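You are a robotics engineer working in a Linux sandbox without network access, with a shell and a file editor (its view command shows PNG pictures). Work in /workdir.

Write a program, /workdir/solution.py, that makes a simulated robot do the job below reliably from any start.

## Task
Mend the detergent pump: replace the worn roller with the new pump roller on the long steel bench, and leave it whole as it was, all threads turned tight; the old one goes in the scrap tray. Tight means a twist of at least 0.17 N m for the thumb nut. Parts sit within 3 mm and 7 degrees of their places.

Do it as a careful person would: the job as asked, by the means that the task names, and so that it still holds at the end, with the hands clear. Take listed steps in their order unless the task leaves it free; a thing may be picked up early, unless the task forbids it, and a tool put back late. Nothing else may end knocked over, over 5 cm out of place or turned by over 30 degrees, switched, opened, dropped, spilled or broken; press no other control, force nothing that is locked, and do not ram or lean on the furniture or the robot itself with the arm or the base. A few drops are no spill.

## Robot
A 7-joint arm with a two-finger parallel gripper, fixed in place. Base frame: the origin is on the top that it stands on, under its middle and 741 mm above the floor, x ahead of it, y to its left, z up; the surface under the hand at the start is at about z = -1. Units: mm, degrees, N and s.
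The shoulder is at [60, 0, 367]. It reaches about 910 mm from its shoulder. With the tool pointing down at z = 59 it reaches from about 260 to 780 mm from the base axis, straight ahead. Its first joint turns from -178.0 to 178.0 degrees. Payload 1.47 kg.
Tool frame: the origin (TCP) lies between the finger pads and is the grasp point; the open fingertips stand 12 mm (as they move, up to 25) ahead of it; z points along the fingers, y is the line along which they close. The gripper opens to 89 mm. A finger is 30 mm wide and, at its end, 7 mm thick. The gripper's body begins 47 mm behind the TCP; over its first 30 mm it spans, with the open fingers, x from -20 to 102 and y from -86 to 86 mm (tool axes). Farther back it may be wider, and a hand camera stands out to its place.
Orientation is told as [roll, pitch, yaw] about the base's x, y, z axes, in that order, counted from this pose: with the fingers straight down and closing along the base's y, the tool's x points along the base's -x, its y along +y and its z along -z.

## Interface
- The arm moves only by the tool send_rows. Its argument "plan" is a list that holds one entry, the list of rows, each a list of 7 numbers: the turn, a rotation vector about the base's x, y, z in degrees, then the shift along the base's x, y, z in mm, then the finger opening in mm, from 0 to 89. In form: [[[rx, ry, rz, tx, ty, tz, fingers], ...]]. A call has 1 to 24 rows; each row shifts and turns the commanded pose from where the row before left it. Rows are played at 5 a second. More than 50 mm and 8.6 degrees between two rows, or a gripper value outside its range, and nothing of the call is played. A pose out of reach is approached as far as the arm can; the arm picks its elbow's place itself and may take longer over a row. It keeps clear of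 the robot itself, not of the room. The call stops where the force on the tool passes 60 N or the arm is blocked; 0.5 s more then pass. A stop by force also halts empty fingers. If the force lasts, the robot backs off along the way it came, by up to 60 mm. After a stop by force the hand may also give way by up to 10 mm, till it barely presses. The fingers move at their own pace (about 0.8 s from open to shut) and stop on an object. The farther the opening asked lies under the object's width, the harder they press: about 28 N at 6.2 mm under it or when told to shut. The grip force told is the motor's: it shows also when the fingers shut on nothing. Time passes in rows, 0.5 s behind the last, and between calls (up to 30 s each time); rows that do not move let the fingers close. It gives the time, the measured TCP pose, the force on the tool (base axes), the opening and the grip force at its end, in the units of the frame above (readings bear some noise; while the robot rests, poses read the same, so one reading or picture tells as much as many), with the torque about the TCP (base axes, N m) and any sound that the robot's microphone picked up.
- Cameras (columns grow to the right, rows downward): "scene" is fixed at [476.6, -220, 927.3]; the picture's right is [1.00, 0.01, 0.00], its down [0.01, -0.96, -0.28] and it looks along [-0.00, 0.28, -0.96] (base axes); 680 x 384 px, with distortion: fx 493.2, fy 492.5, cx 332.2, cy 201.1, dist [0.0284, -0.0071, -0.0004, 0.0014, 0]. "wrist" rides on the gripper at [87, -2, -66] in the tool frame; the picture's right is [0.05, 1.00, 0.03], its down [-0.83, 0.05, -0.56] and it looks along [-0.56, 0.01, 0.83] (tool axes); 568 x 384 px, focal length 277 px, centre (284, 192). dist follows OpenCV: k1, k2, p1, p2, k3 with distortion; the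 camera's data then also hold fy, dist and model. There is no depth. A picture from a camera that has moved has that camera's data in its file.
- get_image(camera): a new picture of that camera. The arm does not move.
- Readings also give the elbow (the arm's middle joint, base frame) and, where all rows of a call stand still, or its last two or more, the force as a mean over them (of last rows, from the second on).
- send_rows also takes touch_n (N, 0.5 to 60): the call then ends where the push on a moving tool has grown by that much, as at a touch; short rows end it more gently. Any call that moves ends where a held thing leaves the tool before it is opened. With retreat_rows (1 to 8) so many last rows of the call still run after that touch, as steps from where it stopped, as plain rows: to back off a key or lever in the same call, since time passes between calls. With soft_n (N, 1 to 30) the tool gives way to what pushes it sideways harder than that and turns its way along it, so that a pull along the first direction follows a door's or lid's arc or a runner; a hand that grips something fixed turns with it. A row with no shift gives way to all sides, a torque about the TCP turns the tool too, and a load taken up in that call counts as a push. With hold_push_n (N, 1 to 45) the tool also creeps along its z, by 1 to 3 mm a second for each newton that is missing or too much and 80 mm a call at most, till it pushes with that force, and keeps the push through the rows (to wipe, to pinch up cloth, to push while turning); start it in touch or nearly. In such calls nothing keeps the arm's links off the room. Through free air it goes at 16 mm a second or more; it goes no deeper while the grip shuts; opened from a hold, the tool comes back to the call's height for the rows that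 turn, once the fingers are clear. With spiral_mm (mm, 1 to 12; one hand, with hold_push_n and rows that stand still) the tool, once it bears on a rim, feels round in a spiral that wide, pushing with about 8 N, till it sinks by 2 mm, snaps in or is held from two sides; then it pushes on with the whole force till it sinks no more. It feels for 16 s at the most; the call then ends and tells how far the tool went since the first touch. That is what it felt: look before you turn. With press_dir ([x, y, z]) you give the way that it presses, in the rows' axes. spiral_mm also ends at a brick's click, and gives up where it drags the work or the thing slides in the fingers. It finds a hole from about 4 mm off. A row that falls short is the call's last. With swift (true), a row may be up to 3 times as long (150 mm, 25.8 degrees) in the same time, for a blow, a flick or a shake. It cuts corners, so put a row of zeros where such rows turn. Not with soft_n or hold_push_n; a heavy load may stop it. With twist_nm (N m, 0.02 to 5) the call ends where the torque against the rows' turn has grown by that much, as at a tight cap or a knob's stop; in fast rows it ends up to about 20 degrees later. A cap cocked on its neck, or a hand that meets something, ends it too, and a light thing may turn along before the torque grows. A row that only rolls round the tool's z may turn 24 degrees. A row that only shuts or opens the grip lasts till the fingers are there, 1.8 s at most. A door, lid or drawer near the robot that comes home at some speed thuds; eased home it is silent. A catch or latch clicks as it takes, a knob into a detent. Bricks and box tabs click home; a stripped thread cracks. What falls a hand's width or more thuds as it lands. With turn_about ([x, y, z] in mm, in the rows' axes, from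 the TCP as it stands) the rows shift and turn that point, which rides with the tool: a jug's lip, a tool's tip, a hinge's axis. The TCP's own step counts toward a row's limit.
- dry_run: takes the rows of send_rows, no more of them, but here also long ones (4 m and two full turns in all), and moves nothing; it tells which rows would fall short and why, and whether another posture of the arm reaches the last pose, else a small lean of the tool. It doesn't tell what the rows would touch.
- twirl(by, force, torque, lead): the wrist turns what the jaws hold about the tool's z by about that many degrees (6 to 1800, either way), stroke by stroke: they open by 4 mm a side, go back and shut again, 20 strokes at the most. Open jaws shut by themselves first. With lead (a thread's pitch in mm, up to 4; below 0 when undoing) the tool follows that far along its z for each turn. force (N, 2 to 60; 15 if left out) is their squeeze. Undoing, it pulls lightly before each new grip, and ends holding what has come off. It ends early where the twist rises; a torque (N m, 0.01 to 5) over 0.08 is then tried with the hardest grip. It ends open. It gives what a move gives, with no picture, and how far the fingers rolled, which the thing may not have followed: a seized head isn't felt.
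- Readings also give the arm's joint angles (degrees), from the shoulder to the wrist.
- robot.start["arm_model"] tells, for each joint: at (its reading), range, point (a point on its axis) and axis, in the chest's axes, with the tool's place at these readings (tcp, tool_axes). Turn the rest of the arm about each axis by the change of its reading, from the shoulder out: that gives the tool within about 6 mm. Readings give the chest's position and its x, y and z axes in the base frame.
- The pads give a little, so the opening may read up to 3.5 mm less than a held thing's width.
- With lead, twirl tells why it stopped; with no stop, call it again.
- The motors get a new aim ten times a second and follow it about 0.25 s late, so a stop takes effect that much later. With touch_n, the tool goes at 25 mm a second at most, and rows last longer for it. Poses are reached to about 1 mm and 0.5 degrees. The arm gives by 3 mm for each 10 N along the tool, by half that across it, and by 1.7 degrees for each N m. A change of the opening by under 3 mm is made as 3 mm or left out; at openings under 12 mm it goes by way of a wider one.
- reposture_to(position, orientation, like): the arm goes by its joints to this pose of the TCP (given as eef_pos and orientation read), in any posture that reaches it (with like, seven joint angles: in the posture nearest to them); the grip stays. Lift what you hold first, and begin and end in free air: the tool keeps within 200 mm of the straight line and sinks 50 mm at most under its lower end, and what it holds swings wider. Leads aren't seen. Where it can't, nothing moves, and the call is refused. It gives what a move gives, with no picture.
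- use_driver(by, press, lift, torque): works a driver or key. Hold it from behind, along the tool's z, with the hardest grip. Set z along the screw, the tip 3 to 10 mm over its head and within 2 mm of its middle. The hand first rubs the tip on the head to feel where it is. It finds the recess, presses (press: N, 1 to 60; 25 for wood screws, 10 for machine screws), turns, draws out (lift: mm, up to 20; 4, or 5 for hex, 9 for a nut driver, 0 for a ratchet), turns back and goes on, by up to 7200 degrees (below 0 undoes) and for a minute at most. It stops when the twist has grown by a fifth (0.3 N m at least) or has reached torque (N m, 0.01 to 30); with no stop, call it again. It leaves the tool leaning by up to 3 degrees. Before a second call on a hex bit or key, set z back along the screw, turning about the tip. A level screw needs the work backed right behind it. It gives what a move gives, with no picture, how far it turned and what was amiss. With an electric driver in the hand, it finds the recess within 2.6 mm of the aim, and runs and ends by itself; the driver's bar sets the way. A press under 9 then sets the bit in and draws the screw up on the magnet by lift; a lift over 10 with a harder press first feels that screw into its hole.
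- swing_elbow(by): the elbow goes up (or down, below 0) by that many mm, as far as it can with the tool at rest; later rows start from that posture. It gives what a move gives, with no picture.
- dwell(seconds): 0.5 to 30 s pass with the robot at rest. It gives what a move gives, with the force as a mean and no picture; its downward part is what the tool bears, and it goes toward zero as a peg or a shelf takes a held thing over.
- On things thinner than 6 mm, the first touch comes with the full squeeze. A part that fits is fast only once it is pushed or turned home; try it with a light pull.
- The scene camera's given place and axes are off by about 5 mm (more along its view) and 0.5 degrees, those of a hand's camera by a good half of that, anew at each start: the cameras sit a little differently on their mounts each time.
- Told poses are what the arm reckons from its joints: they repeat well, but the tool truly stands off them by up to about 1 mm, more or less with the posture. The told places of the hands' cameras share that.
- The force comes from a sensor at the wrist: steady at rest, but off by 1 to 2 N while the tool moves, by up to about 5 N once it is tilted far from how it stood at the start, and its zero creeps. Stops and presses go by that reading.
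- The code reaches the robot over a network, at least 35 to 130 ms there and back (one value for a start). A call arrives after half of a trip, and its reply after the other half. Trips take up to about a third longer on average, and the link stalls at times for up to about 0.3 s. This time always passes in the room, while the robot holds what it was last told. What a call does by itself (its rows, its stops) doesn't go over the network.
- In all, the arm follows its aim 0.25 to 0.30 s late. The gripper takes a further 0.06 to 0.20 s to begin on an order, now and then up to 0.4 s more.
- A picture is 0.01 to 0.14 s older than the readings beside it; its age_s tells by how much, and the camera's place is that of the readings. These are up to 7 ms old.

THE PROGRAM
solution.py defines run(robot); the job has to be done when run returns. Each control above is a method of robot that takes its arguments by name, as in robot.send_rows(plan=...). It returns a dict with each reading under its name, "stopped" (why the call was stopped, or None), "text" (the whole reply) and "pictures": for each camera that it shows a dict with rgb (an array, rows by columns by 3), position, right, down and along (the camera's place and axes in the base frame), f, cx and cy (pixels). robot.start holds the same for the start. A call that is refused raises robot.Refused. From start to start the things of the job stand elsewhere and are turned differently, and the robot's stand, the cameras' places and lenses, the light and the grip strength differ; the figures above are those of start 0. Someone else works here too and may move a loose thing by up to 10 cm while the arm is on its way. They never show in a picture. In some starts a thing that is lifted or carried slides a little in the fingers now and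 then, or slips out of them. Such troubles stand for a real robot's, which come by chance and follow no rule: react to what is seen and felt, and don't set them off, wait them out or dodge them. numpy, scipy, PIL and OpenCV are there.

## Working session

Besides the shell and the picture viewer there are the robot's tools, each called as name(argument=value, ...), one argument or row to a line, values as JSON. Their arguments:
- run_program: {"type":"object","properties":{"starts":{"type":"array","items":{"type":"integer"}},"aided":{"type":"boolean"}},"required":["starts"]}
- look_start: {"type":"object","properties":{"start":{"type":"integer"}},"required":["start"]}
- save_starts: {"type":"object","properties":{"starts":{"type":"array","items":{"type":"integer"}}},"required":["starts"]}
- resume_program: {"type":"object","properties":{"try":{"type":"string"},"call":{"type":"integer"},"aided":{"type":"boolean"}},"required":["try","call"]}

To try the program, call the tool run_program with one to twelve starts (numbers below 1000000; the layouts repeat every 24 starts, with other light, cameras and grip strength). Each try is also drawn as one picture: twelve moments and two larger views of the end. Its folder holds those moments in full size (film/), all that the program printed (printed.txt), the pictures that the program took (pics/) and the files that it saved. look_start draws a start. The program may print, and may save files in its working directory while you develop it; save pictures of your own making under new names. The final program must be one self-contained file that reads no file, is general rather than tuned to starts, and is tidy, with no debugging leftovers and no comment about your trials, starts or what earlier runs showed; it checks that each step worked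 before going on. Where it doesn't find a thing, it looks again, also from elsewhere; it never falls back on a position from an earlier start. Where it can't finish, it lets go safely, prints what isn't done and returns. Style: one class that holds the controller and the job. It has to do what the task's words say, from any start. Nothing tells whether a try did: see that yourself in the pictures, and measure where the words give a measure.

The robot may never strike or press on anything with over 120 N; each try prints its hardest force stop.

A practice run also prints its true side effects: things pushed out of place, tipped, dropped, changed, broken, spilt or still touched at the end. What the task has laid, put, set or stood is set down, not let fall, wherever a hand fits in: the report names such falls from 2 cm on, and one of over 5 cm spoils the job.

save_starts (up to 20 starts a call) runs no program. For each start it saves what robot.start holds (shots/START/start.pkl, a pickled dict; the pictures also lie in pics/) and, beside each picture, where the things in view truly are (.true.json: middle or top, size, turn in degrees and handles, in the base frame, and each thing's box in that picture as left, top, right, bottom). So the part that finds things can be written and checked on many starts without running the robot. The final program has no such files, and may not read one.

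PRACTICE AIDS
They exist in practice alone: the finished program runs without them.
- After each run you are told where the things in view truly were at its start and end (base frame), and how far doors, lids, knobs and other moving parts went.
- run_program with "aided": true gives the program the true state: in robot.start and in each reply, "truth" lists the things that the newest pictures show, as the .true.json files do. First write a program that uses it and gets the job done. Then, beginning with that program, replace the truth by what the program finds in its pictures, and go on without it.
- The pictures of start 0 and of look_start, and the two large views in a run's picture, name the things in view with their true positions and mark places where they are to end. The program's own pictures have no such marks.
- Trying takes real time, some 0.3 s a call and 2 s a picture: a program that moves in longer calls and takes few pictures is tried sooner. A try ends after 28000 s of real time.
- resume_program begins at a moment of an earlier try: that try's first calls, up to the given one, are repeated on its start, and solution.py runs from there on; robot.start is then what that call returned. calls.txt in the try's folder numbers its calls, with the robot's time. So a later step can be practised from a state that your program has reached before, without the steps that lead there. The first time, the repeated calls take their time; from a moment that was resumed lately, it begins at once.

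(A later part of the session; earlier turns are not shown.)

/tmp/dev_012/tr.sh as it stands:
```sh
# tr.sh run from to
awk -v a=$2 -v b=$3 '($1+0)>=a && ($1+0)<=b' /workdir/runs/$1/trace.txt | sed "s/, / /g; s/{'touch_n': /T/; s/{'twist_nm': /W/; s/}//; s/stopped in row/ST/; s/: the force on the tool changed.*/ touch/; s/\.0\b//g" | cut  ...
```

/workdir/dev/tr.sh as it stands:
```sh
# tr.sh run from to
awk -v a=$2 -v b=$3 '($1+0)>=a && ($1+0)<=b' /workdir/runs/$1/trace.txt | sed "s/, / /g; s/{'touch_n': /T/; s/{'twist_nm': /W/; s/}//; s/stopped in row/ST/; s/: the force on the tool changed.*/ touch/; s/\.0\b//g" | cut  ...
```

run_program(
  starts=[5,6,7,8,10,11,12,13,14,15,17,18],
  aided=true,
)

```text
start 5: the program crashed; ended at 1202 s after 780 calls; force stops 0; side effects: dose base is still touched; picture: runs/017_start5/film.png
truly, at the start (base frame, mm): pump roller middle [299.0, -552.0, 51.0], turned -73.0 degrees; pump roller middle [311.0, -591.0, 51.0], turned -73.0 degrees; pump roller middle [236.0, -408.0, 3.0], turned 74.0 degrees; roller retainer middle [322.0, -566.0, 71.0], turned -73.0 degrees; pump cover middle [316.0, -568.0, 70.0], turned -73.0 degrees; thumb nut middle [299.0, -509.0, 99.0], turned -128.0 degrees; thumb nut middle [334.0, -627.0, 98.0], turned -73.0 degrees; worn roller middle [339.0, -561.0, 51.0], turned -73.0 degrees; scrap tray top [261.0, -721.0, -5.0], turned -96.0 degrees; kitchen roll middle [45.0, -432.0, 106.0], turned -136.0 degrees; dish soap bottle middle [34.0, -595.0, 121.0], turned -59.0 degrees
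truly, at the end (base frame, mm): pump roller middle [283.0, -525.0, 51.0], turned -62.0 degrees; pump roller middle [302.0, -561.0, 51.0], turned -74.0 degrees; pump roller middle [324.0, -526.0, 51.0], turned 54.0 degrees; roller retainer middle [308.0, -535.0, 71.0], turned -62.0 degrees; pump cover middle [303.0, -537.0, 70.0], turned -62.0 degrees; thumb nut middle [274.0, -482.0, 98.0], turned -106.0 degrees; thumb nut middle [334.0, -440.0, 1.0], turned 12.0 degrees; worn roller middle [261.0, -719.0, 7.0], turned -84.0 degrees; scrap tray top [261.0, -721.0, -5.0], turned -96.0 degrees; detergent pump middle [293.0, -542.0, 43.0], turned -62.0 degrees; pivot pin middle [327.0, -312.0, -2.0], turned -171.0 degrees; draw lever middle [268.0, -272.0, 23.0], turned -78.0 degrees; leaflet middle [513.0, -526.0, 124.0], turned -78.0 degrees; kitchen roll middle [45.0, -432.0, 106.0], turned -136.0 degrees; scrap tray middle [261.0, -721.0, 5.0], turned -96.0 degrees; ice cream tap middle [306.0, -110.0, 55.0], turned -78.0 degrees
truly, parts that move: pizza box left back ear turns from 90 (shut) to 0 (open) degrees: 0 at the start, 0 to 0 on the way, 0 at the end; pizza box left lid wing turns from 90 (shut) to 0 (open) degrees: 0 at the start, 0 to 0 on the way, 0 at the end; pizza box left side turns from 90 (shut) to 0 (open) degrees: 0 at the start, 0 to 0 on the way, 0 at the end; pizza box left front ear turns from 90 (shut) to 0 (open) degrees: 0 at the start, 0 to 0 on the way, 0 at the end
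Traceback (most recent call last):
  File "solution.py", line 1292, in run
    PumpRepair(robot).run()
    ~~~~~~~~~~~~~~~~~~~~~^^
  File "solution.py", line 1287, in run
    self.move(nut, self.screw)
    ~~~~~~~~~^^^^^^^^^^^^^^^^^
  File "solution.py", line 1269, in move
    (self.unscrew if part.where == "pump" and part.name == "thumb nut" else self.take)(part)
    ~~~~~~~~~~~~~~~~~~~~~~~~~~~~~~~~~~~~~~~~~~~~~~~~~~~~~~~~~~~~~~~~~~~~~~~~~~~~~~~~~~^^^^^^
  File "solution.py", line 1059, in take
    self.close_in(part)
    ~~~~~~~~~~~~~^^^^^^
  File "solution.py", line 1051, in close_in
    self.approach(self.grip_point(part), part.top, (17, 5, 0))
    ~~~~~~~~~~~~~^^^^^^^^^^^^^^^^^^^^^^^^^^^^^^^^^^^^^^^^^^^^^
  File "solution.py", line 659, in approach
    raise RuntimeError("something is in the way")
RuntimeError: something is in the way

start 6: the program ran to its end; ended at 718 s after 464 calls; force stops 0; side effects: none; picture: runs/017_start6/film.png
truly, at the start (base frame, mm): pump roller middle [291.0, -369.0, 52.0], turned -83.0 degrees; pump roller middle [384.0, -244.0, 5.0], turned 171.0 degrees; pump roller middle [328.0, -385.0, 52.0], turned -83.0 degrees; roller retainer middle [311.0, -387.0, 72.0], turned -83.0 degrees; pump cover middle [305.0, -387.0, 71.0], turned -83.0 degrees; thumb nut middle [297.0, -327.0, 99.0], turned 74.0 degrees; thumb nut middle [312.0, -448.0, 100.0], turned 32.0 degrees; worn roller middle [295.0, -409.0, 52.0], turned -83.0 degrees; scrap tray top [399.0, -537.0, -2.0], turned -79.0 degrees; pizza box left front ear middle [142.0, -693.0, -5.0], turned to 0.0 degrees (shut 90.0, open 0.0); pizza box left side middle [249.0, -672.0, -5.0], turned to 0.0 degrees (shut 90.0, open 0.0); detergent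 pump middle [294.0, -389.0, 45.0], turned -83.0 degrees
truly, at the end (base frame, mm): pump roller middle [286.0, -368.0, 52.0], turned -83.0 degrees; pump roller middle [292.0, -408.0, 52.0], turned -97.0 degrees; pump roller middle [324.0, -383.0, 52.0], turned -83.0 degrees; roller retainer middle [307.0, -385.0, 72.0], turned -82.0 degrees; pump cover middle [300.0, -387.0, 71.0], turned 98.0 degrees; thumb nut middle [292.0, -326.0, 98.0], turned -45.0 degrees; thumb nut middle [309.0, -446.0, 98.0], turned -14.0 degrees; worn roller middle [399.0, -538.0, 9.0], turned -42.0 degrees; scrap tray top [399.0, -537.0, -2.0], turned -79.0 degrees; detergent pump middle [290.0, -387.0, 45.0], turned -82.0 degrees; leaflet middle [533.0, -351.0, 126.0], turned -79.0 degrees; scrap tray middle [399.0, -537.0, 8.0], turned -79.0 degrees; pivot pin middle [369.0, -138.0, 1.0], turned -169.0 degrees; draw lever middle [327.0, -95.0, 26.0], turned -87.0 degrees; pizza box left back ear middle [355.0, -652.0, -5.0], turned to 0.0 degrees (shut 90.0, open 0.0); pizza box left side middle [249.0, -672.0, -5.0], turned to 0.0 degrees (shut 90.0, open 0.0)
truly, parts that move: pizza box left front ear turns from 90 (shut) to 0 (open) degrees: 0 at the start, 0 to 0 on the way, 0 at the end; pizza box left side turns from 90 (shut) to 0 (open) degrees: 0 at the start, 0 to 0 on the way, 0 at the end; pizza box left back ear turns from 90 (shut) to 0 (open) degrees: 0 at the start, 0 to 0 on the way, 0 at the end; pizza box left lid wing turns from 90 (shut) to 0 (open) degrees: 0 at the start, 0 to 0 on the way, 0 at the end; pizza box back wall turns from 90 (shut) to 0 (open) degrees: -0 at the start, -0 to -0 on the way, -0 at the end; pizza box front wall turns from 90 (shut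) to 0 (open) degrees: -0 at the start, -0 to -0 on the way, -0 at the end; pizza box wall top turns from 90 (shut) to 0 (open) degrees: 0 at the start, 0 to 0 on the way, 0 at the end; pizza box inner wall turns from 90 (shut) to 0 (open) degrees: 0 at the start, 0 to 0 on the way, 0 at the end

start 7: the program ran to its end; ended at 728 s after 453 calls; force stops 0; side effects: none; picture: runs/017_start7/film.png
truly, at the start (base frame, mm): pump roller middle [516.0, -336.0, 49.0], turned -65.0 degrees; pump roller middle [288.0, -305.0, 3.0], turned 138.0 degrees; pump roller middle [556.0, -340.0, 49.0], turned -65.0 degrees; roller retainer middle [540.0, -347.0, 69.0], turned -65.0 degrees; pump cover middle [535.0, -350.0, 68.0], turned -65.0 degrees; thumb nut middle [509.0, -295.0, 96.0], turned 138.0 degrees; thumb nut middle [560.0, -404.0, 96.0], turned -168.0 degrees; worn roller middle [533.0, -373.0, 49.0], turned -65.0 degrees; scrap tray top [624.0, -483.0, -5.0], turned 54.0 degrees; detergent pump middle [525.0, -354.0, 42.0], turned -65.0 degrees; draw lever middle [390.0, -108.0, 23.0], turned -68.0 degrees
truly, at the end (base frame, mm): pump roller middle [515.0, -337.0, 49.0], turned -66.0 degrees; pump roller middle [532.0, -374.0, 49.0], turned 117.0 degrees; pump roller middle [555.0, -341.0, 49.0], turned -65.0 degrees; roller retainer middle [540.0, -348.0, 69.0], turned -65.0 degrees; pump cover middle [535.0, -351.0, 68.0], turned -66.0 degrees; thumb nut middle [509.0, -296.0, 95.0], turned -92.0 degrees; thumb nut middle [559.0, -405.0, 95.0], turned -27.0 degrees; worn roller middle [629.0, -484.0, 7.0], turned -20.0 degrees; scrap tray top [624.0, -483.0, -5.0], turned 54.0 degrees; detergent pump middle [525.0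, -355.0, 42.0], turned -65.0 degrees; leaflet middle [712.0, -210.0, 124.0], turned -49.0 degrees; scrap tray middle [624.0, -483.0, 5.0], turned 54.0 degrees; pivot pin middle [470.0, -104.0, -2.0], turned -137.0 degrees; draw lever middle [390.0, -108.0, 23.0], turned -68.0 degrees; pizza box left back ear middle [711.0, -560.0, -8.0], turned to 0.0 degrees (shut 90.0, open 0.0); draw lever middle [446.0, -53.0, 23.0], turned -69.0 degrees
truly, parts that move: pizza box left back ear turns from 90 (shut) to 0 (open) degrees: 0 at the start, 0 to 0 on the way, 0 at the end; pizza box left side turns from 90 (shut) to 0 (open) degrees: 0 at the start, 0 to 0 on the way, 0 at the end; pizza box left lid wing turns from 90 (shut) to 0 (open) degrees: 0 at the start, 0 to 0 on the way, 0 at the end; pizza box lid turns from 90 (shut) to 0 (open) degrees: 0 at the start, 0 to 0 on the way, 0 at the end; pizza box left front ear turns from 90 (shut) to 0 (open) degrees: 0 at the start, 0 to 0 on the way, 0 at the end; pizza box front wall turns from 90 (shut) to 0 (open) degrees: -0 at the start, -0 to -0 on the way, -0 at the end; pizza box wall top turns from 90 (shut) to 0 (open) degrees: 0 at the start, 0 to 0 on the way, 0 at the end; pizza box back wall turns from 90 (shut) to 0 (open) degrees: -0 at the start, -0 to -0 on the way, -0 at the end

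start 8: the program crashed; ended at 203 s after 136 calls; force stops 0; side effects: the hand isn't clear of dose cover; picture: runs/017_start8/film.png
truly, at the start (base frame, mm): pump roller middle [285.0, -291.0, 5.0], turned 54.0 degrees; pump roller middle [480.0, -339.0, 52.0], turned -61.0 degrees; pump roller middle [502.0, -304.0, 52.0], turned -61.0 degrees; roller retainer middle [486.0, -313.0, 73.0], turned -61.0 degrees; pump cover middle [481.0, -316.0, 72.0], turned -61.0 degrees; thumb nut middle [451.0, -262.0, 99.0], turned 178.0 degrees; thumb nut middle [510.0, -369.0, 99.0], turned -61.0 degrees; worn roller middle [461.0, -303.0, 52.0], turned -61.0 degrees; scrap tray top [632.0, -400.0, -3.0], turned 128.0 degrees; detergent pump middle [471.0, -321.0, 45.0], turned -61.0 degrees
truly, at the end (base frame, mm): 
truly, parts that move: pizza box left back ear turns from 90 (shut) to 0 (open) degrees: 0 at the start, 0 to 0 on the way, 0 at the end; pizza box left side turns from 90 (shut) to 0 (open) degrees: 0 at the start, 0 to 0 on the way, 0 at the end; pizza box left front ear turns from 90 (shut) to 0 (open) degrees: 0 at the start, 0 to 0 on the way, 0 at the end; pizza box left lid wing turns from 90 (shut) to 0 (open) degrees: 0 at the start, 0 to 0 on the way, 0 at the end
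Traceback (most recent call last):
  File "solution.py", line 1292, in run
    PumpRepair(robot).run()
    ~~~~~~~~~~~~~~~~~~~~~^^
  File "solution.py", line 1281, in run
    self.move(part, self.park)
    ~~~~~~~~~^^^^^^^^^^^^^^^^^
  File "solution.py", line 1269, in move
    (self.unscrew if part.where == "pump" and part.name == "thumb nut" else self.take)(part)
    ~~~~~~~~~~~~~~~~~~~~~~~~~~~~~~~~~~~~~~~~~~~~~~~~~~~~~~~~~~~~~~~~~~~~~~~~~~~~~~~~~~^^^^^^
  File "solution.py", line 1182, in unscrew
    self.regrip(nut, low)
    ~~~~~~~~~~~^^^^^^^^^^
  File "solution.py", line 1175, in regrip
    self.grip(nut)
    ~~~~~~~~~^^^^^
  File "solution.py", line 1001, in grip
    raise RuntimeError(f"the fingers did not close on the {part.name}")
RuntimeError: the fingers did not close on the thumb nut

start 10: the program crashed; ended at 502 s after 341 calls; force stops 0; side effects: dose cover is still touched; picture: runs/017_start10/film.png
truly, at the start (base frame, mm): pump roller middle [212.0, 457.0, 50.0], turned 50.0 degrees; pump roller middle [114.0, 370.0, 2.0], turned -103.0 degrees; pump roller middle [198.0, 496.0, 50.0], turned 50.0 degrees; roller retainer middle [211.0, 485.0, 70.0], turned 50.0 degrees; pump cover middle [216.0, 481.0, 69.0], turned 50.0 degrees; thumb nut middle [177.0, 434.0, 98.0], turned -33.0 degrees; thumb nut middle [255.0, 528.0, 98.0], turned 34.0 degrees; worn roller middle [238.0, 489.0, 50.0], turned 50.0 degrees; scrap tray top [262.0, 625.0, -6.0], turned 71.0 degrees; carbon cartridge middle [298.0, 283.0, 103.0], turned -17.0 degrees; pizza box left front ear middle [538.0, 534.0, -8.0], turned to 0.0 degrees (shut 90.0, open 0.0); detergent pump middle [224.0, 474.0, 42.0], turned 50.0 degrees
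truly, at the end (base frame, mm): pump roller middle [208.0, 454.0, 50.0], turned 50.0 degrees; pump roller middle [234.0, 486.0, 50.0], turned 88.0 degrees; pump roller middle [194.0, 493.0, 50.0], turned 50.0 degrees; roller retainer middle [207.0, 481.0, 70.0], turned 50.0 degrees; pump cover middle [211.0, 477.0, 69.0], turned 50.0 degrees; thumb nut middle [73.0, 441.0, 0.0], turned 73.0 degrees; thumb nut middle [194.0, 338.0, 0.0], turned 33.0 degrees; worn roller middle [262.0, 623.0, 6.0], turned 72.0 degrees; scrap tray top [262.0, 625.0, -6.0], turned 71.0 degrees; detergent pump middle [220.0, 470.0, 42.0], turned 50.0 degrees; scrap tray middle [262.0, 625.0, 4.0], turned 71.0 degrees; carbon cartridge middle [298.0, 283.0, 103.0], turned -17.0 degrees; leaflet middle [30.0, 644.0, 123.0], turned 47.0 degrees; pivot pin middle [-31.0, 375.0, -3.0], turned -40.0 degrees; pizza box left back ear middle [378.0, 680.0, -8.0], turned to 0.0 degrees (shut 90.0, open 0.0); pizza box left side middle [457.0, 608.0, -8.0], turned to 0.0 degrees (shut 90.0, open 0.0)
truly, parts that move: pizza box left front ear turns from 90 (shut) to 0 (open) degrees: 0 at the start, 0 to 0 on the way, 0 at the end; pizza box left side turns from 90 (shut) to 0 (open) degrees: 0 at the start, 0 to 0 on the way, 0 at the end; pizza box left back ear turns from 90 (shut) to 0 (open) degrees: 0 at the start, 0 to 0 on the way, 0 at the end; pizza box left lid wing turns from 90 (shut) to 0 (open) degrees: 0 at the start, 0 to 0 on the way, 0 at the end; pizza box front wall turns from 90 (shut) to 0 (open) degrees: -0 at the start, -0 to -0 on the way, -0 at the end; pizza box back wall turns from 90 (shut) to 0 (open) degrees: -0 at the start, -0 to -0 on the way, -0 at the end
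Traceback (most recent call last):
  File "solution.py", line 1292, in run
    PumpRepair(robot).run()
    ~~~~~~~~~~~~~~~~~~~~~^^
  File "solution.py", line 1285, in run
    self.move(part, self.put_back)
    ~~~~~~~~~^^^^^^^^^^^^^^^^^^^^^
  File "solution.py", line 1270, in move
    return put(part)
  File "solution.py", line 1156, in put_back
    raise RuntimeError(f"the {part.name} did not go into its place")
RuntimeError: the cover did not go into its place

start 11: the program ran to its end; ended at 811 s after 498 calls; force stops 0; side effects: none; picture: runs/017_start11/film.png
truly, at the start (base frame, mm): pump roller middle [259.0, 375.0, 50.0], turned 48.0 degrees; pump roller middle [351.0, 316.0, 5.0], turned -171.0 degrees; pump roller middle [247.0, 412.0, 50.0], turned 48.0 degrees; roller retainer middle [259.0, 401.0, 69.0], turned 48.0 degrees; pump cover middle [264.0, 397.0, 69.0], turned 48.0 degrees; thumb nut middle [224.0, 354.0, 96.0], turned -59.0 degrees; thumb nut middle [303.0, 441.0, 96.0], turned 88.0 degrees; worn roller middle [285.0, 404.0, 50.0], turned 48.0 degrees; scrap tray top [399.0, 496.0, -2.0], turned 45.0 degrees; draw lever middle [-67.0, 435.0, 26.0], turned 33.0 degrees; draw lever middle [-39.0, 337.0, 26.0], turned 60.0 degrees; ice cream tap middle [-181.0, 285.0, 56.0], turned 37.0 degrees; leaflet middle [-297.0, 468.0, 126.0], turned 34.0 degrees; pivot pin middle [25.0, 365.0, 0.0], turned -60.0 degrees; leaflet middle [154.0, 606.0, 126.0], turned 34.0 degrees; draw lever middle [-18.0, 266.0, 26.0], turned 12.0 degrees
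truly, at the end (base frame, mm): pump roller middle [257.0, 374.0, 50.0], turned 49.0 degrees; pump roller middle [282.0, 404.0, 50.0], turned -111.0 degrees; pump roller middle [244.0, 411.0, 50.0], turned 49.0 degrees; roller retainer middle [257.0, 400.0, 69.0], turned 49.0 degrees; pump cover middle [261.0, 396.0, 69.0], turned 49.0 degrees; thumb nut middle [223.0, 352.0, 94.0], turned 102.0 degrees; thumb nut middle [300.0, 440.0, 94.0], turned -114.0 degrees; worn roller middle [399.0, 495.0, 9.0], turned 47.0 degrees; scrap tray top [399.0, 496.0, -2.0], turned 45.0 degrees; detergent pump middle [269.0, 390.0, 43.0], turned 49.0 degrees; leaflet middle [154.0, 606.0, 126.0], turned 34.0 degrees; soda crystals tub middle [316.0, 160.0, 49.0], turned -98.0 degrees; scrap tray middle [399.0, 496.0, 8.0], turned 45.0 degrees; pivot pin middle [25.0, 365.0, 0.0], turned -60.0 degrees; tumbler middle [528.0, 300.0, 40.0], turned -15.0 degrees; draw lever middle [-39.0, 337.0, 26.0], turned 60.0 degrees
truly, parts that move: pizza box left back ear turns from 90 (shut) to 0 (open) degrees: 0 at the start, 0 to 0 on the way, 0 at the end; pizza box left side turns from 90 (shut) to 0 (open) degrees: 0 at the start, 0 to 0 on the way, 0 at the end; pizza box left front ear turns from 90 (shut) to 0 (open) degrees: 0 at the start, 0 to 0 on the way, 0 at the end; pizza box left lid wing turns from 90 (shut) to 0 (open) degrees: 0 at the start, 0 to 0 on the way, 0 at the end; pizza box lid turns from 90 (shut) to 0 (open) degrees: 0 at the start, 0 to 0 on the way, 0 at the end; pizza box back wall turns from 90 (shut) to 0 (open) degrees: -0 at the start, -0 to -0 on the way, -0 at the end

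start 12: the program ran to its end; ended at 723 s after 465 calls; force stops 0; side effects: none; picture: runs/017_start12/film.png
truly, at the start (base frame, mm): pump roller middle [491.0, 298.0, 50.0], turned 14.0 degrees; pump roller middle [479.0, 190.0, 3.0], turned -138.0 degrees; pump roller middle [503.0, 338.0, 50.0], turned 14.0 degrees; roller retainer middle [507.0, 320.0, 70.0], turned 14.0 degrees; pump cover middle [508.0, 315.0, 69.0], turned 14.0 degrees; thumb nut middle [449.0, 300.0, 97.0], turned 14.0 degrees; thumb nut middle [568.0, 329.0, 98.0], turned -134.0 degrees; worn roller middle [531.0, 308.0, 50.0], turned 14.0 degrees; scrap tray top [656.0, 350.0, -5.0], turned 15.0 degrees; draw lever middle [194.0, 474.0, 23.0], turned 33.0 degrees; draw lever middle [176.0, 399.0, 23.0], turned 33.0 degrees; pivot pin middle [256.0, 373.0, -3.0], turned -82.0 degrees; draw lever middle [205.0, 311.0, 23.0], turned 18.0 degrees; leaflet middle [478.0, 524.0, 124.0], turned 8.0 degrees; ice cream tap middle [37.0, 357.0, 59.0], turned 7.0 degrees; leaflet middle [13.0, 604.0, 124.0], turned 8.0 degrees
truly, at the end (base frame, mm): pump roller middle [492.0, 298.0, 50.0], turned 14.0 degrees; pump roller middle [532.0, 308.0, 50.0], turned -61.0 degrees; pump roller middle [504.0, 337.0, 50.0], turned 14.0 degrees; roller retainer middle [508.0, 320.0, 70.0], turned 14.0 degrees; pump cover middle [510.0, 314.0, 69.0], turned 14.0 degrees; thumb nut middle [450.0, 299.0, 97.0], turned 12.0 degrees; thumb nut middle [568.0, 329.0, 97.0], turned 68.0 degrees; worn roller middle [657.0, 349.0, 7.0], turned 30.0 degrees; scrap tray top [656.0, 350.0, -5.0], turned 15.0 degrees; detergent pump middle [512.0, 303.0, 43.0], turned 14.0 degrees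; leaflet middle [478.0, 524.0, 124.0], turned 8.0 degrees; scrap tray middle [656.0, 350.0, 5.0], turned 15.0 degrees; pivot pin middle [256.0, 373.0, -3.0], turned -82.0 degrees; tumbler middle [635.0, 60.0, 37.0], turned -120.0 degrees; pizza box left back ear middle [768.0, 329.0, -8.0], turned to 0.0 degrees (shut 90.0, open 0.0); draw lever middle [205.0, 311.0, 23.0], turned 18.0 degrees
truly, parts that move: pizza box left back ear turns from 90 (shut) to 0 (open) degrees: 0 at the start, 0 to 0 on the way, 0 at the end; pizza box left side turns from 90 (shut) to 0 (open) degrees: 0 at the start, 0 to 0 on the way, 0 at the end; pizza box left front ear turns from 90 (shut) to 0 (open) degrees: 0 at the start, 0 to 0 on the way, 0 at the end; pizza box left lid wing turns from 90 (shut) to 0 (open) degrees: 0 at the start, 0 to 0 on the way, 0 at the end; pizza box back wall turns from 90 (shut) to 0 (open) degrees: -0 at the start, -0 to -0 on the way, -0 at the end; pizza box lid turns from 90 (shut) to 0 (open) degrees: 0 at the start, 0 to 0 on the way, 0 at the end

start 13: the program ran to its end; ended at 854 s after 541 calls; force stops 0; side effects: none; picture: runs/017_start13/film.png
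truly, at the start (base frame, mm): pump roller middle [220.0, 470.0, 48.0], turned 52.0 degrees; pump roller middle [152.0, 293.0, 4.0], turned -73.0 degrees; pump roller middle [206.0, 506.0, 48.0], turned 52.0 degrees; roller retainer middle [219.0, 496.0, 67.0], turned 52.0 degrees; pump cover middle [223.0, 492.0, 66.0], turned 52.0 degrees; thumb nut middle [188.0, 447.0, 93.0], turned -22.0 degrees; thumb nut middle [259.0, 538.0, 92.0], turned 52.0 degrees; worn roller middle [244.0, 501.0, 48.0], turned 52.0 degrees; scrap tray top [302.0, 624.0, -3.0], turned 40.0 degrees; carbon cartridge middle [336.0, 306.0, 106.0], turned -121.0 degrees; pizza box left front ear middle [562.0, 521.0, -6.0], turned to 0.0 degrees (shut 90.0, open 0.0); detergent pump middle [231.0, 486.0, 41.0], turned 52.0 degrees; pizza box left side middle [486.0, 599.0, -6.0], turned to 0.0 degrees (shut 90.0, open 0.0)
truly, at the end (base frame, mm): pump roller middle [222.0, 469.0, 48.0], turned 50.0 degrees; pump roller middle [246.0, 499.0, 48.0], turned -74.0 degrees; pump roller middle [208.0, 505.0, 48.0], turned 52.0 degrees; roller retainer middle [221.0, 495.0, 67.0], turned 52.0 degrees; pump cover middle [224.0, 491.0, 66.0], turned 52.0 degrees; thumb nut middle [189.0, 446.0, 92.0], turned 112.0 degrees; thumb nut middle [260.0, 536.0, 92.0], turned 94.0 degrees; worn roller middle [303.0, 625.0, 8.0], turned 59.0 degrees; scrap tray top [302.0, 624.0, -3.0], turned 40.0 degrees; detergent pump middle [233.0, 485.0, 41.0], turned 52.0 degrees; carbon cartridge middle [336.0, 306.0, 106.0], turned -121.0 degrees; leaflet middle [62.0, 663.0, 125.0], turned 44.0 degrees; scrap tray middle [302.0, 624.0, 7.0], turned 40.0 degrees; pivot pin middle [-53.0, 433.0, -1.0],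 turned -44.0 degrees; pizza box left back ear middle [412.0, 677.0, -6.0], turned to 0.0 degrees (shut 90.0, open 0.0); pizza box left side middle [486.0, 599.0, -6.0], turned to 0.0 degrees (shut 90.0, open 0.0)
truly, parts that move: pizza box left front ear turns from 90 (shut) to 0 (open) degrees: 0 at the start, 0 to 0 on the way, 0 at the end; pizza box left side turns from 90 (shut) to 0 (open) degrees: 0 at the start, 0 to 0 on the way, 0 at the end; pizza box left back ear turns from 90 (shut) to 0 (open) degrees: 0 at the start, 0 to 0 on the way, 0 at the end; pizza box left lid wing turns from 90 (shut) to 0 (open) degrees: 0 at the start, 0 to 0 on the way, 0 at the end; pizza box back wall turns from 90 (shut) to 0 (open) degrees: -0 at the start, -0 to -0 on the way, -0 at the end; pizza box lid turns from 90 (shut) to 0 (open) degrees: 0 at the start, 0 to 0 on the way, 0 at the end

start 14: the program ran to its end; ended at 712 s after 492 calls; force stops 0; side effects: none; picture: runs/017_start14/film.png
truly, at the start (base frame, mm): pump roller middle [262.0, 386.0, 48.0], turned 19.0 degrees; pump roller middle [299.0, 399.0, 48.0], turned 19.0 degrees; roller retainer middle [275.0, 408.0, 68.0], turned 19.0 degrees; pump cover middle [277.0, 403.0, 67.0], turned 19.0 degrees; thumb nut middle [222.0, 384.0, 93.0], turned -52.0 degrees; thumb nut middle [332.0, 422.0, 94.0], turned 117.0 degrees; worn roller middle [269.0, 424.0, 48.0], turned 19.0 degrees; scrap tray top [408.0, 498.0, -4.0], turned 37.0 degrees; carbon cartridge middle [452.0, 287.0, 105.0], turned -82.0 degrees; soda crystals tub middle [341.0, 155.0, 48.0], turned -66.0 degrees; detergent pump middle [280.0, 393.0, 41.0], turned 19.0 degrees; pizza box left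 front ear middle [636.0, 363.0, -6.0], turned to 0.0 degrees (shut 90.0, open 0.0); scrap tray middle [408.0, 498.0, 6.0], turned 37.0 degrees; pizza box left side middle [577.0, 455.0, -6.0], turned to 0.0 degrees (shut 90.0, open 0.0); pizza box left back ear middle [520.0, 546.0, -6.0], turned to 0.0 degrees (shut 90.0, open 0.0)
truly, at the end (base frame, mm): pump roller middle [262.0, 385.0, 48.0], turned 19.0 degrees; pump roller middle [298.0, 398.0, 48.0], turned 19.0 degrees; pump roller middle [269.0, 424.0, 48.0], turned 71.0 degrees; roller retainer middle [275.0, 407.0, 68.0], turned 19.0 degrees; pump cover middle [276.0, 403.0, 67.0], turned 19.0 degrees; thumb nut middle [221.0, 383.0, 92.0], turned -7.0 degrees; thumb nut middle [331.0, 421.0, 92.0], turned -66.0 degrees; worn roller middle [407.0, 498.0, 8.0], turned 55.0 degrees; scrap tray top [408.0, 498.0, -4.0], turned 37.0 degrees; carbon cartridge middle [452.0, 287.0, 105.0], turned -82.0 degrees; detergent pump middle [280.0, 392.0, 41.0], turned 19.0 degrees; leaflet middle [174.0, 601.0, 125.0], turned 32.0 degrees; scrap tray middle [408.0, 498.0, 6.0], turned 37.0 degrees; soda crystals tub middle [341.0, 155.0, 48.0], turned -66.0 degrees; pivot pin middle [25.0, 376.0, -1.0], turned -50.0 degrees; draw lever middle [11.0, 272.0, 24.0], turned 39.0 degrees
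truly, parts that move: pizza box left front ear turns from 90 (shut) to 0 (open) degrees: 0 at the start, 0 to 0 on the way, 0 at the end; pizza box left side turns from 90 (shut) to 0 (open) degrees: 0 at the start, 0 to 0 on the way, 0 at the end; pizza box left back ear turns from 90 (shut) to 0 (open) degrees: 0 at the start, 0 to 0 on the way, 0 at the end; pizza box left lid wing turns from 90 (shut) to 0 (open) degrees: 0 at the start, 0 to 0 on the way, 0 at the end; pizza box lid turns from 90 (shut) to 0 (open) degrees: 0 at the start, 0 to 0 on the way, 0 at the end; pizza box back wall turns from 90 (shut) to 0 (open) degrees: -0 at the start, -0 to -0 on the way, -0 at the end

start 15: the program crashed; ended at 696 s after 478 calls; force stops 0; side effects: dose nut1 is still touched; picture: runs/017_start15/film.png
truly, at the start (base frame, mm): pump roller middle [261.0, 471.0, 50.0], turned 29.0 degrees; pump roller middle [249.0, 357.0, 6.0], turned -150.0 degrees; pump roller middle [261.0, 510.0, 50.0], turned 29.0 degrees; roller retainer middle [269.0, 495.0, 69.0], turned 29.0 degrees; pump cover middle [272.0, 490.0, 68.0], turned 29.0 degrees; thumb nut middle [222.0, 462.0, 94.0], turned 29.0 degrees; thumb nut middle [322.0, 518.0, 94.0], turned -114.0 degrees; worn roller middle [294.0, 490.0, 50.0], turned 29.0 degrees; scrap tray top [366.0, 632.0, -1.0], turned -121.0 degrees; draw lever middle [-94.0, 439.0, 27.0], turned 85.0 degrees; draw lever middle [-18.0, 385.0, 27.0], turned 42.0 degrees; ice cream tap middle [-144.0, 296.0, 66.0], turned 52.0 degrees; pivot pin middle [18.0, 425.0, 1.0], turned -45.0 degrees; leaflet middle [134.0, 665.0, 127.0], turned 42.0 degrees; draw lever middle [33.0, 341.0, 27.0], turned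 44.0 degrees; leaflet middle [-295.0, 471.0, 127.0], turned 42.0 degrees
truly, at the end (base frame, mm): pump roller middle [260.0, 471.0, 50.0], turned 29.0 degrees; pump roller middle [294.0, 490.0, 50.0], turned -31.0 degrees; pump roller middle [261.0, 509.0, 50.0], turned 29.0 degrees; roller retainer middle [269.0, 495.0, 69.0], turned 29.0 degrees; pump cover middle [272.0, 490.0, 68.0], turned 29.0 degrees; thumb nut middle [221.0, 462.0, 94.0], turned -122.0 degrees; thumb nut middle [265.0, 487.0, 314.0], turned -61.0 degrees; worn roller middle [366.0, 633.0, 10.0], turned 64.0 degrees; scrap tray top [366.0, 633.0, -1.0], turned -121.0 degrees; detergent pump middle [276.0, 481.0, 43.0], turned 29.0 degrees; leaflet middle [134.0, 665.0, 127.0], turned 42.0 degrees; carbon cartridge middle [511.0, 391.0, 108.0], turned -37.0 degrees; sediment cartridge middle [462.0, 283.0, 108.0], turned 164.0 degrees; scrap tray middle [366.0, 633.0, 9.0], turned -121.0 degrees; pivot pin middle [18.0, 425.0, 1.0], turned -45.0 degrees; draw lever middle [33.0, 341.0, 27.0], turned 44.0 degrees
truly, parts that move: pizza box left side turns from 90 (shut) to 0 (open) degrees: 0 at the start, 0 to 0 on the way, 0 at the end; pizza box left front ear turns from 90 (shut) to 0 (open) degrees: 0 at the start, 0 to 0 on the way, 0 at the end; pizza box left back ear turns from 90 (shut) to 0 (open) degrees: 0 at the start, 0 to 0 on the way, 0 at the end; pizza box left lid wing turns from 90 (shut) to 0 (open) degrees: 0 at the start, 0 to 0 on the way, 0 at the end; pizza box lid turns from 90 (shut) to 0 (open) degrees: 0 at the start, 0 to 0 on the way, 0 at the end
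Traceback (most recent call last):
  File "solution.py", line 1292, in run
    PumpRepair(robot).run()
    ~~~~~~~~~~~~~~~~~~~~~^^
  File "solution.py", line 1287, in run
    self.move(nut, self.screw)
    ~~~~~~~~~^^^^^^^^^^^^^^^^^
  File "solution.py", line 1270, in move
    return put(part)
  File "solution.py", line 1218, in screw
    self.offer(nut)
    ~~~~~~~~~~^^^^^
  File "solution.py", line 1129, in offer
    self.check_grip(self.over_seat(part, max((self.yaw + turn for turn in turns), key=ease)))
                    ~~~~~~~~~~~~~~^^^^^^^^^^^^^^^^^^^^^^^^^^^^^^^^^^^^^^^^^^^^^^^^^^^^^^^^^^
  File "solution.py", line 1021, in over_seat
    raise RuntimeError("the pump could not be made out")
RuntimeError: the pump could not be made out

start 17: the program crashed; ended at 444 s after 272 calls; force stops 2, the hardest at 70 N; side effects: the hand isn't clear of dose cover; picture: runs/017_start17/film.png
truly, at the start (base frame, mm): pump roller middle [245.0, 473.0, 56.0], turned 56.0 degrees; pump roller middle [268.0, 507.0, 56.0], turned 56.0 degrees; pump roller middle [397.0, 473.0, 9.0], turned -102.0 degrees; roller retainer middle [242.0, 500.0, 76.0], turned 56.0 degrees; pump cover middle [247.0, 496.0, 75.0], turned 56.0 degrees; thumb nut middle [212.0, 446.0, 103.0], turned 121.0 degrees; thumb nut middle [281.0, 547.0, 102.0], turned 56.0 degrees; worn roller middle [227.0, 510.0, 56.0], turned 56.0 degrees; scrap tray top [327.0, 634.0, 1.0], turned 35.0 degrees; carbon cartridge middle [401.0, 341.0, 110.0], turned -23.0 degrees; sediment cartridge middle [524.0, 443.0, 110.0], turned -77.0 degrees; dish soap bottle middle [279.0, 242.0, 127.0], turned 69.0 degrees; detergent pump middle [255.0, 490.0, 48.0], turned 56.0 degrees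; pizza box left front ear middle [580.0, 531.0, -1.0], turned to 0.0 degrees (shut 90.0, open 0.0)
truly, at the end (base frame, mm): pump roller middle [245.0, 474.0, 56.0], turned 56.0 degrees; pump roller middle [323.0, 434.0, 9.0], turned -105.0 degrees; roller retainer middle [386.0, 557.0, 5.0], turned 56.0 degrees; pump cover middle [311.0, 358.0, 34.0], turned 35.0 degrees; thumb nut middle [193.0, 371.0, 7.0], turned 100.0 degrees; thumb nut middle [127.0, 441.0, 7.0], turned -118.0 degrees; worn roller middle [327.0, 635.0, 13.0], turned 47.0 degrees; scrap tray top [327.0, 634.0, 1.0], turned 35.0 degrees; detergent pump middle [256.0, 491.0, 48.0], turned 56.0 degrees; carbon cartridge middle [401.0, 341.0, 110.0], turned -23.0 degrees; scrap tray middle [327.0, 634.0, 11.0], turned 35.0 degrees; sediment cartridge middle [524.0, 443.0, 110.0], turned -77.0 degrees; dish soap bottle middle [279.0, 242.0, 127.0], turned 69.0 degrees; pizza box left side middle [504.0, 610.0, -1.0], turned to 0.0 degrees (shut 90.0, open 0.0); pizza box left back ear middle [430.0, 687.0, -1.0], turned to 0.0 degrees (shut 90.0, open 0.0); pizza box left front ear middle [580.0, 531.0, -1.0], turned to 0.0 degrees (shut 90.0, open 0.0)
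truly, parts that move: pizza box left front ear turns from 90 (shut) to 0 (open) degrees: 0 at the start, 0 to 0 on the way, 0 at the end; pizza box left side turns from 90 (shut) to 0 (open) degrees: 0 at the start, 0 to 0 on the way, 0 at the end; pizza box left back ear turns from 90 (shut) to 0 (open) degrees: 0 at the start, 0 to 0 on the way, 0 at the end; pizza box left lid wing turns from 90 (shut) to 0 (open) degrees: 0 at the start, 0 to 0 on the way, 0 at the end; pizza box back wall turns from 90 (shut) to 0 (open) degrees: -0 at the start, -0 to -0 on the way, -0 at the end; pizza box lid turns from 90 (shut) to 0 (open) degrees: 0 at the start, 0 to 0 on the way, 0 at the end
Traceback (most recent call last):
  File "solution.py", line 1292, in run
    PumpRepair(robot).run()
    ~~~~~~~~~~~~~~~~~~~~~^^
  File "solution.py", line 1285, in run
    self.move(part, self.put_back)
    ~~~~~~~~~^^^^^^^^^^^^^^^^^^^^^
  File "solution.py", line 1269, in move
    (self.unscrew if part.where == "pump" and part.name == "thumb nut" else self.take)(part)
    ~~~~~~~~~~~~~~~~~~~~~~~~~~~~~~~~~~~~~~~~~~~~~~~~~~~~~~~~~~~~~~~~~~~~~~~~~~~~~~~~~~^^^^^^
  File "solution.py", line 1059, in take
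    self.close_in(part)
    ~~~~~~~~~~~~~^^^^^^
  File "solution.py", line 1051, in close_in
    self.approach(self.grip_point(part), part.top, (17, 5, 0))
    ~~~~~~~~~~~~~^^^^^^^^^^^^^^^^^^^^^^^^^^^^^^^^^^^^^^^^^^^^^
  File "solution.py", line 659, in approach
    raise RuntimeError("something is in the way")
RuntimeError: something is in the way

start 18: the program ran to its end; ended at 793 s after 496 calls; force stops 0; side effects: none; picture: runs/017_start18/film.png
truly, at the start (base frame, mm): pump roller middle [479.0, -375.0, 52.0], turned -65.0 degrees; pump roller middle [496.0, -412.0, 52.0], turned -65.0 degrees; pump roller middle [360.0, -308.0, 4.0], turned -121.0 degrees; roller retainer middle [504.0, -386.0, 72.0], turned -65.0 degrees; pump cover middle [498.0, -389.0, 71.0], turned -65.0 degrees; thumb nut middle [473.0, -333.0, 100.0], turned 163.0 degrees; thumb nut middle [524.0, -445.0, 100.0], turned 177.0 degrees; worn roller middle [520.0, -379.0, 52.0], turned -65.0 degrees; scrap tray top [593.0, -536.0, -4.0], turned 179.0 degrees; soda crystals tub middle [183.0, -376.0, 48.0], turned 60.0 degrees; kitchen roll middle [390.0, -623.0, 107.0], turned 15.0 degrees; detergent pump middle [488.0, -393.0, 44.0], turned -65.0 degrees; draw lever middle [345.0, -171.0, 24.0], turned -38.0 degrees; pivot pin middle [441.0, -154.0, -2.0], turned -138.0 degrees; drip tray middle [196.0, -103.0, 2.0], turned -37.0 degrees
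truly, at the end (base frame, mm): pump roller middle [478.0, -377.0, 52.0], turned -63.0 degrees; pump roller middle [496.0, -414.0, 52.0], turned -63.0 degrees; pump roller middle [519.0, -379.0, 52.0], turned -129.0 degrees; roller retainer middle [503.0, -388.0, 72.0], turned -63.0 degrees; pump cover middle [498.0, -390.0, 71.0], turned -63.0 degrees; thumb nut middle [469.0, -335.0, 98.0], turned -132.0 degrees; thumb nut middle [526.0, -445.0, 98.0], turned -109.0 degrees; worn roller middle [600.0, -540.0, 8.0], turned -24.0 degrees; scrap tray top [593.0, -536.0, -4.0], turned 179.0 degrees; detergent pump middle [488.0, -395.0, 44.0], turned -63.0 degrees; kitchen roll middle [390.0, -623.0, 107.0], turned 15.0 degrees; leaflet middle [712.0, -251.0, 125.0], turned -55.0 degrees; scrap tray middle [593.0, -536.0, 6.0], turned 179.0 degrees; pivot pin middle [441.0, -154.0, -2.0], turned -138.0 degrees; draw lever middle [345.0, -171.0, 24.0], turned -38.0 degrees; soda crystals tub middle [183.0, -376.0, 48.0], turned 60.0 degrees
truly, parts that move: pizza box left back ear turns from 90 (shut) to 0 (open) degrees: 0 at the start, 0 to 0 on the way, 0 at the end; pizza box left side turns from 90 (shut) to 0 (open) degrees: 0 at the start, 0 to 0 on the way, 0 at the end; pizza box left lid wing turns from 90 (shut) to 0 (open) degrees: 0 at the start, 0 to 0 on the way, 0 at the end; pizza box left front ear turns from 90 (shut) to 0 (open) degrees: 0 at the start, 0 to 0 on the way, 0 at the end; pizza box back wall turns from 90 (shut) to 0 (open) degrees: -0 at the start, -0 to -0 on the way, -0 at the end
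```

```bash
cd /workdir; for s in 5 6 7 8 10 11 12 13 14 15 17 18; do echo == $s; grep  "^MISHAP\|^truth" runs/017_start$s/log.txt | cut -c1-230; grep "^top" runs/017_start$s/log.txt | awk '{printf "%s ", $(NF-1)}'; echo; done
```

```text
== 5
MISHAP thumb nut a thumb nut does not get tight [301.0, -505.4, 118.6] 25.6 @626
truth [] @630
MISHAP thumb nut something is in the way [331.1, -438.9, 48.0] 37.2 @760
truth [] @764
MISHAP thumb nut something is in the way [332.3, -439.1, 47.5] 37.2 @770
truth [] @774
MISHAP thumb nut something is in the way [333.5, -439.2, 47.6] 37.2 @780
-0.7 -0.0 -1.51 
== 6
MISHAP cover something is in the way [144.3, -419.5, 87.2] 0.0 @156
truth [('pump cover', (149.0, -429.0, 28.0), 0)] @160
-0.58 0.1 -1.36 -1.36 
== 7
-0.58 0.1 -1.33 -1.33 
== 8
MISHAP thumb nut the fingers did not close on the thumb nut [509.9, -368.1, 125.1] 36.0 @106
truth [] @110
MISHAP thumb nut the fingers did not close on the thumb nut [510.8, -370.9, 125.1] 36.0 @121
truth [] @125
MISHAP thumb nut the fingers did not close on the thumb nut [511.2, -371.0, 125.8] 36.0 @136

== 10
MISHAP cover the cover did not go into its place [211.0, 477.6, 122.7] 19.6 @313
truth [('pump cover', (209.0, 477.0, 102.0), 1), ('pump cover', (209.0, 477.0, 103.0), 1)] @317
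MISHAP cover the cover did not go into its place [211.2, 477.5, 122.5] 19.6 @327
truth [('pump cover', (211.0, 477.0, 104.0), 0)] @331
MISHAP cover the cover did not go into its place [211.5, 477.4, 122.8] 19.6 @341
-0.94 
== 11
-0.94 -0.2 -1.43 -1.43 
== 12
-0.9 -0.0 -1.48 -1.48 
== 13
-0.4 0.2 -1.07 -1.07 
== 14
-0.68 -0.3 -1.3 -1.2 
== 15
MISHAP thumb nut the pump could not be made out [265.2, 485.0, 335.3] 24.0 @434
truth [('thumb nut', (221.0, 462.0, 94.0), 0), ('thumb nut', (265.0, 487.0, 349.0), 0)] @438
MISHAP thumb nut the pump could not be made out [264.6, 485.4, 335.1] 24.0 @456
truth [('thumb nut', (221.0, 462.0, 94.0), 0), ('thumb nut', (265.0, 487.0, 349.0), 0)] @460
MISHAP thumb nut the pump could not be made out [264.7, 485.4, 334.7] 24.0 @478
-0.63 -0.21 -1.39 
== 17
MISHAP new roller the arm did not get where it should (stopped in row 8: the force on the tool passed its limit at 60 N (the readings are from after the stop); the commanded pose is now the measured one) [248.6, 506.4, 90.3] 46.7 
truth [] @252
MISHAP new roller the arm did not get where it should (stopped in row 8: the force on the tool passed its limit at 70 N (the readings are from after the stop); the commanded pose is now the measured one) [242.8, 462.5, 74.0] 46.7 
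truth [] @262
MISHAP new roller something is in the way [322.6, 441.7, 64.7] 30.4 @272

== 18
-0.83 -0.1 -1.6 -1.5 
```

```bash
cd /workdir; echo 8; grep "^closed\|^pump\|^arc\|^off" runs/017_start8/log.txt | tail -9; sh dev/tr.sh 017_start8 100 106; echo 10; grep "true hold pump cover\|^grip cover\|^seat cover\|^set cover" runs/017_start10/log.txt; echo 15; grep "^pump" runs/017_start15/log.txt | awk '{split($NF,a,"@"); if (a[2]>330 && a[2]<436) print}'; echo 17; grep -A30 "set worn" runs/017_start17/log.txt | cut -c1-150 | head -12; sh dev/tr.sh 017_start17 242 250
```

```text
8
arc 258.0 163.83 @43
closed 0.88 [480.64, -315.18, -9.44] 299.05 1.0242 [2.07, 1.25, 0.85, -0.31, -0.31, -0.1] [0.24, 0.75] @56
closed 0.88 [480.64, -315.19, -6.76] 299.05 1.0242 [2.13, 2.57, -1.46, -0.31, -0.31, -0.1] [0.23, 0.74] @59
pump [0.75, 0.96, 0.87, 0.8] [480.67, -315.24] 299.02 @63
arc 258.0 120.0 @67
pump [0.73, 0.16, 0.87, 0.82] [481.05, -317.7] 298.73 @114
arc 258.0 120.28 @118
pump [0.74, 0.15, 0.87, 0.76] [481.16, -317.57] 298.89 @129
arc 258.0 120.12 @133
100 t158 n1 [0 0 0 0] 0  > [510.3 -370.9 125.7] e [0.1 -2.8 0.4] o [-0.3 -0.3 9.9] F [1.9 -3.3 -0.1] T 0.02 g 24.8 j 117 
101 t160 n11 [258 0 0 0] 0  > [510.6 -370.5 126.1] e [0.4 -2.4 0.8] o [0.3 -0.2 -91.6] F [1.7 -4.3 -0.1] T 0 g 24.8 j -113 
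102 t162 n10 [0 0 0 7] 0 T3 > [510.7 -368.6 127.8] e [0.5 -0.5 -4.5] o [0.3 -0.3 -91.4] F [0.5 0.2 -0.3] T 0 g 24.8 j -113 ST 5 touch
103 t163 n1 [0 0 0 -2.5] 0  > [511.1 -368.6 127.7] e [0.9 -0.5 2.4] o [-0.1 0.1 -91.9] F [0.1 0.8 2.5] T 0.01 g 24.8 j -113 
104 t166 n12 [-258 0 0 0] 34  > [510.2 -368.2 125.3] e [0 -0.1 0] o [0.2 0 10.2] F [0.7 0 -0.3] T 0.01 g 34 j 116 
105 t167 n1 [0 0 0 0] 0  > [509.9 -368.1 125.1] e [-0.3 -0 -0.2] o [0.2 -0.1 10] F [0.6 0.1 -0.1] T 0 g 0 j 116 
106 t169 n1 [0 0 0 0] 36  > [509.9 -368.1 125.1] e [-0.3 -0 -0.2] o [0.2 -0.1 10] F [0.6 0 -0.2] T 0 g 36 j 116 
10
  true hold pump cover [0.05, 0.34, 47.5] tilt 0 lean 0 turn [0] @178
grip cover 0.68 [-0.04, -0.0, 11.6] free [0.53, -0.33, -0.16] 0.12 0.39 @179
set cover [-0.19, -0.11, -0.15] @185
  true hold pump cover [-0.24, -0.24, 47.2] tilt 0 lean 0 turn [0] @301
grip cover 0.65 [-0.42, -0.0, 11.9] free [0.54, -0.09, -0.44] 0.29 0.11 @302
  true hold pump cover [-0.12, -0.01, 54.5] tilt 0 lean 0 turn [0] @306
grip cover 0.33 [-0.12, -0.22, 11.9] free [0.38, 0.45, 2.26] 0.67 0.36 @307
seat cover [-0.21, 0.2, 6.9] : the force on the tool changed b @312
seat cover [-4.05, -1.79, 5.9] None @313
  true hold pump cover [0.12, -0.09, 53.6] tilt 1 lean 0 turn [0] @320
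grip cover 0.33 [0.69, -0.32, 11.9] free [-0.76, 0.39, 1.56] 0.53 0.18 @321
seat cover [0.01, 0.39, 12.2]  the force on the tool changed by @326
seat cover [0.43, 1.24, 5.69]  it sank and bears again, or is h @327
  true hold pump cover [-0.6, 0.28, 53.4] tilt 1 lean 0 turn [1] @334
grip cover 0.47 [1.1, -0.16, 11.9] free [-0.17, 0.11, 4.07] 2.12 0.11 @335
seat cover [-0.14, 0.26, 12.3]  the force on the tool changed by @340
seat cover [0.51, 1.22, 5.98]  it sank and bears again, or is h @341
15
pump [0.57, 0.86] [271.6, 490.35] 29.42 @334
pump [0.68, 0.27, 0.16] [271.3, 489.73] 28.78 @420
pump [0.95, 1.0, 0.8] [271.44, 489.86] 28.78 @425
pump [0.59, 0.23, 0.8] [271.47, 490.2] 209.03 @425
pump [0.69, 0.25, 0.16] [271.1, 489.57] 28.76 @429
pump [0.95, 1.0, 0.78] [271.59, 489.83] 28.77 @434
pump [0.59, 0.28, 0.8] [271.67, 490.14] 208.7 @434
17
set worn roller [0.54, 0.37, -0.35] @235
pose room 15.79 [64.75, -136.62, 23.43] 50.0 0 @237
over new roller 0.04 [0.45, -2.55, 0.0] 0.0 @242
see new roller 0.63 [247.69, 504.22, 21.69] -0.0 @246
pose room -70.43 [5.63, 3.09, 23.43] 60.0 0 @246
MISHAP new roller the arm did not get where it should (stopped in row 8: the force on the tool passed its limit at 60 N (the readings are from after t
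truth [] @252
see new roller 0.6 [267.55, 498.22, 21.69] -0.0 @256
see new roller 0.66 [243.3, 463.31, 21.69] -0.0 @256
pose room -61.79 [-30.68, -16.3, 23.43] 0.0 0 @256
MISHAP new roller the arm did not get where it should (stopped in row 8: the force on the tool passed its limit at 70 N (the readings are from after t
truth [] @262
242 pic [396.9 474.2 59.4] [0 0 -74.2] 46.7
243 t406 n8 [0 0 0 275.7] 47  > [396.6 474.2 334.6] e [0.1 -0.3 -0.4] o [0 0 -74.2] F [0.4 -0.2 0.3] T 0.02 g 46.7 j -40 
244 t408 n7 [-51.1 -17.4 -24.5 0] 47  > [379.5 449.8 334.9] e [0.4 -0.2 -0.1] o [-0.1 0 -125.5] F [0.6 -0.1 0.1] T 0.01 g 46.7 j 7 
245 t409 n1 [0 0 0 0] 47  > [379.3 450.3 335.1] e [0.2 0.3 0.1] o [-0.1 0 -125.3] F [0.6 0.1 -0.3] T 0.01 g 46.7 j 7 
246 pic [379.3 450.3 335.1] [-0.1 0 -125.3] 46.7
247 t412 n8 [61.1 -131.4 54.2 0] 47  > [246.9 504.4 334.6] e [-0.8 0.2 -0.4] o [0.2 0 -64.2] F [0.6 -0.3 -0.1] T 0.02 g 46.7 j -36 
248 t415 n8 [0 0 0 -275.7] 47  > [248.6 506.4 90.3] e [0.9 2.2 31] o [0.4 0 -64.4] F [0.4 -1 3.9] T 0.01 g 46.7 j -23 ST 8: the force on the tool passed its limit at 60 N (the 
249 t416 n2 [0 0 0 0] 47  > [248.6 506.4 90.3] e [0 0 0] o [0.4 0 -64.4] F [0.2 -0.9 3.9] T 0.02 g 46.7 j -23 
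250 t417 n4 [0 0 0 35] 47  > [249.1 505.3 124.8] e [0.5 -1.1 -0.5] o [-0.3 -0.1 -64.4] F [0.8 -0.2 0] T 0.02 g 46.7 j -26 
```

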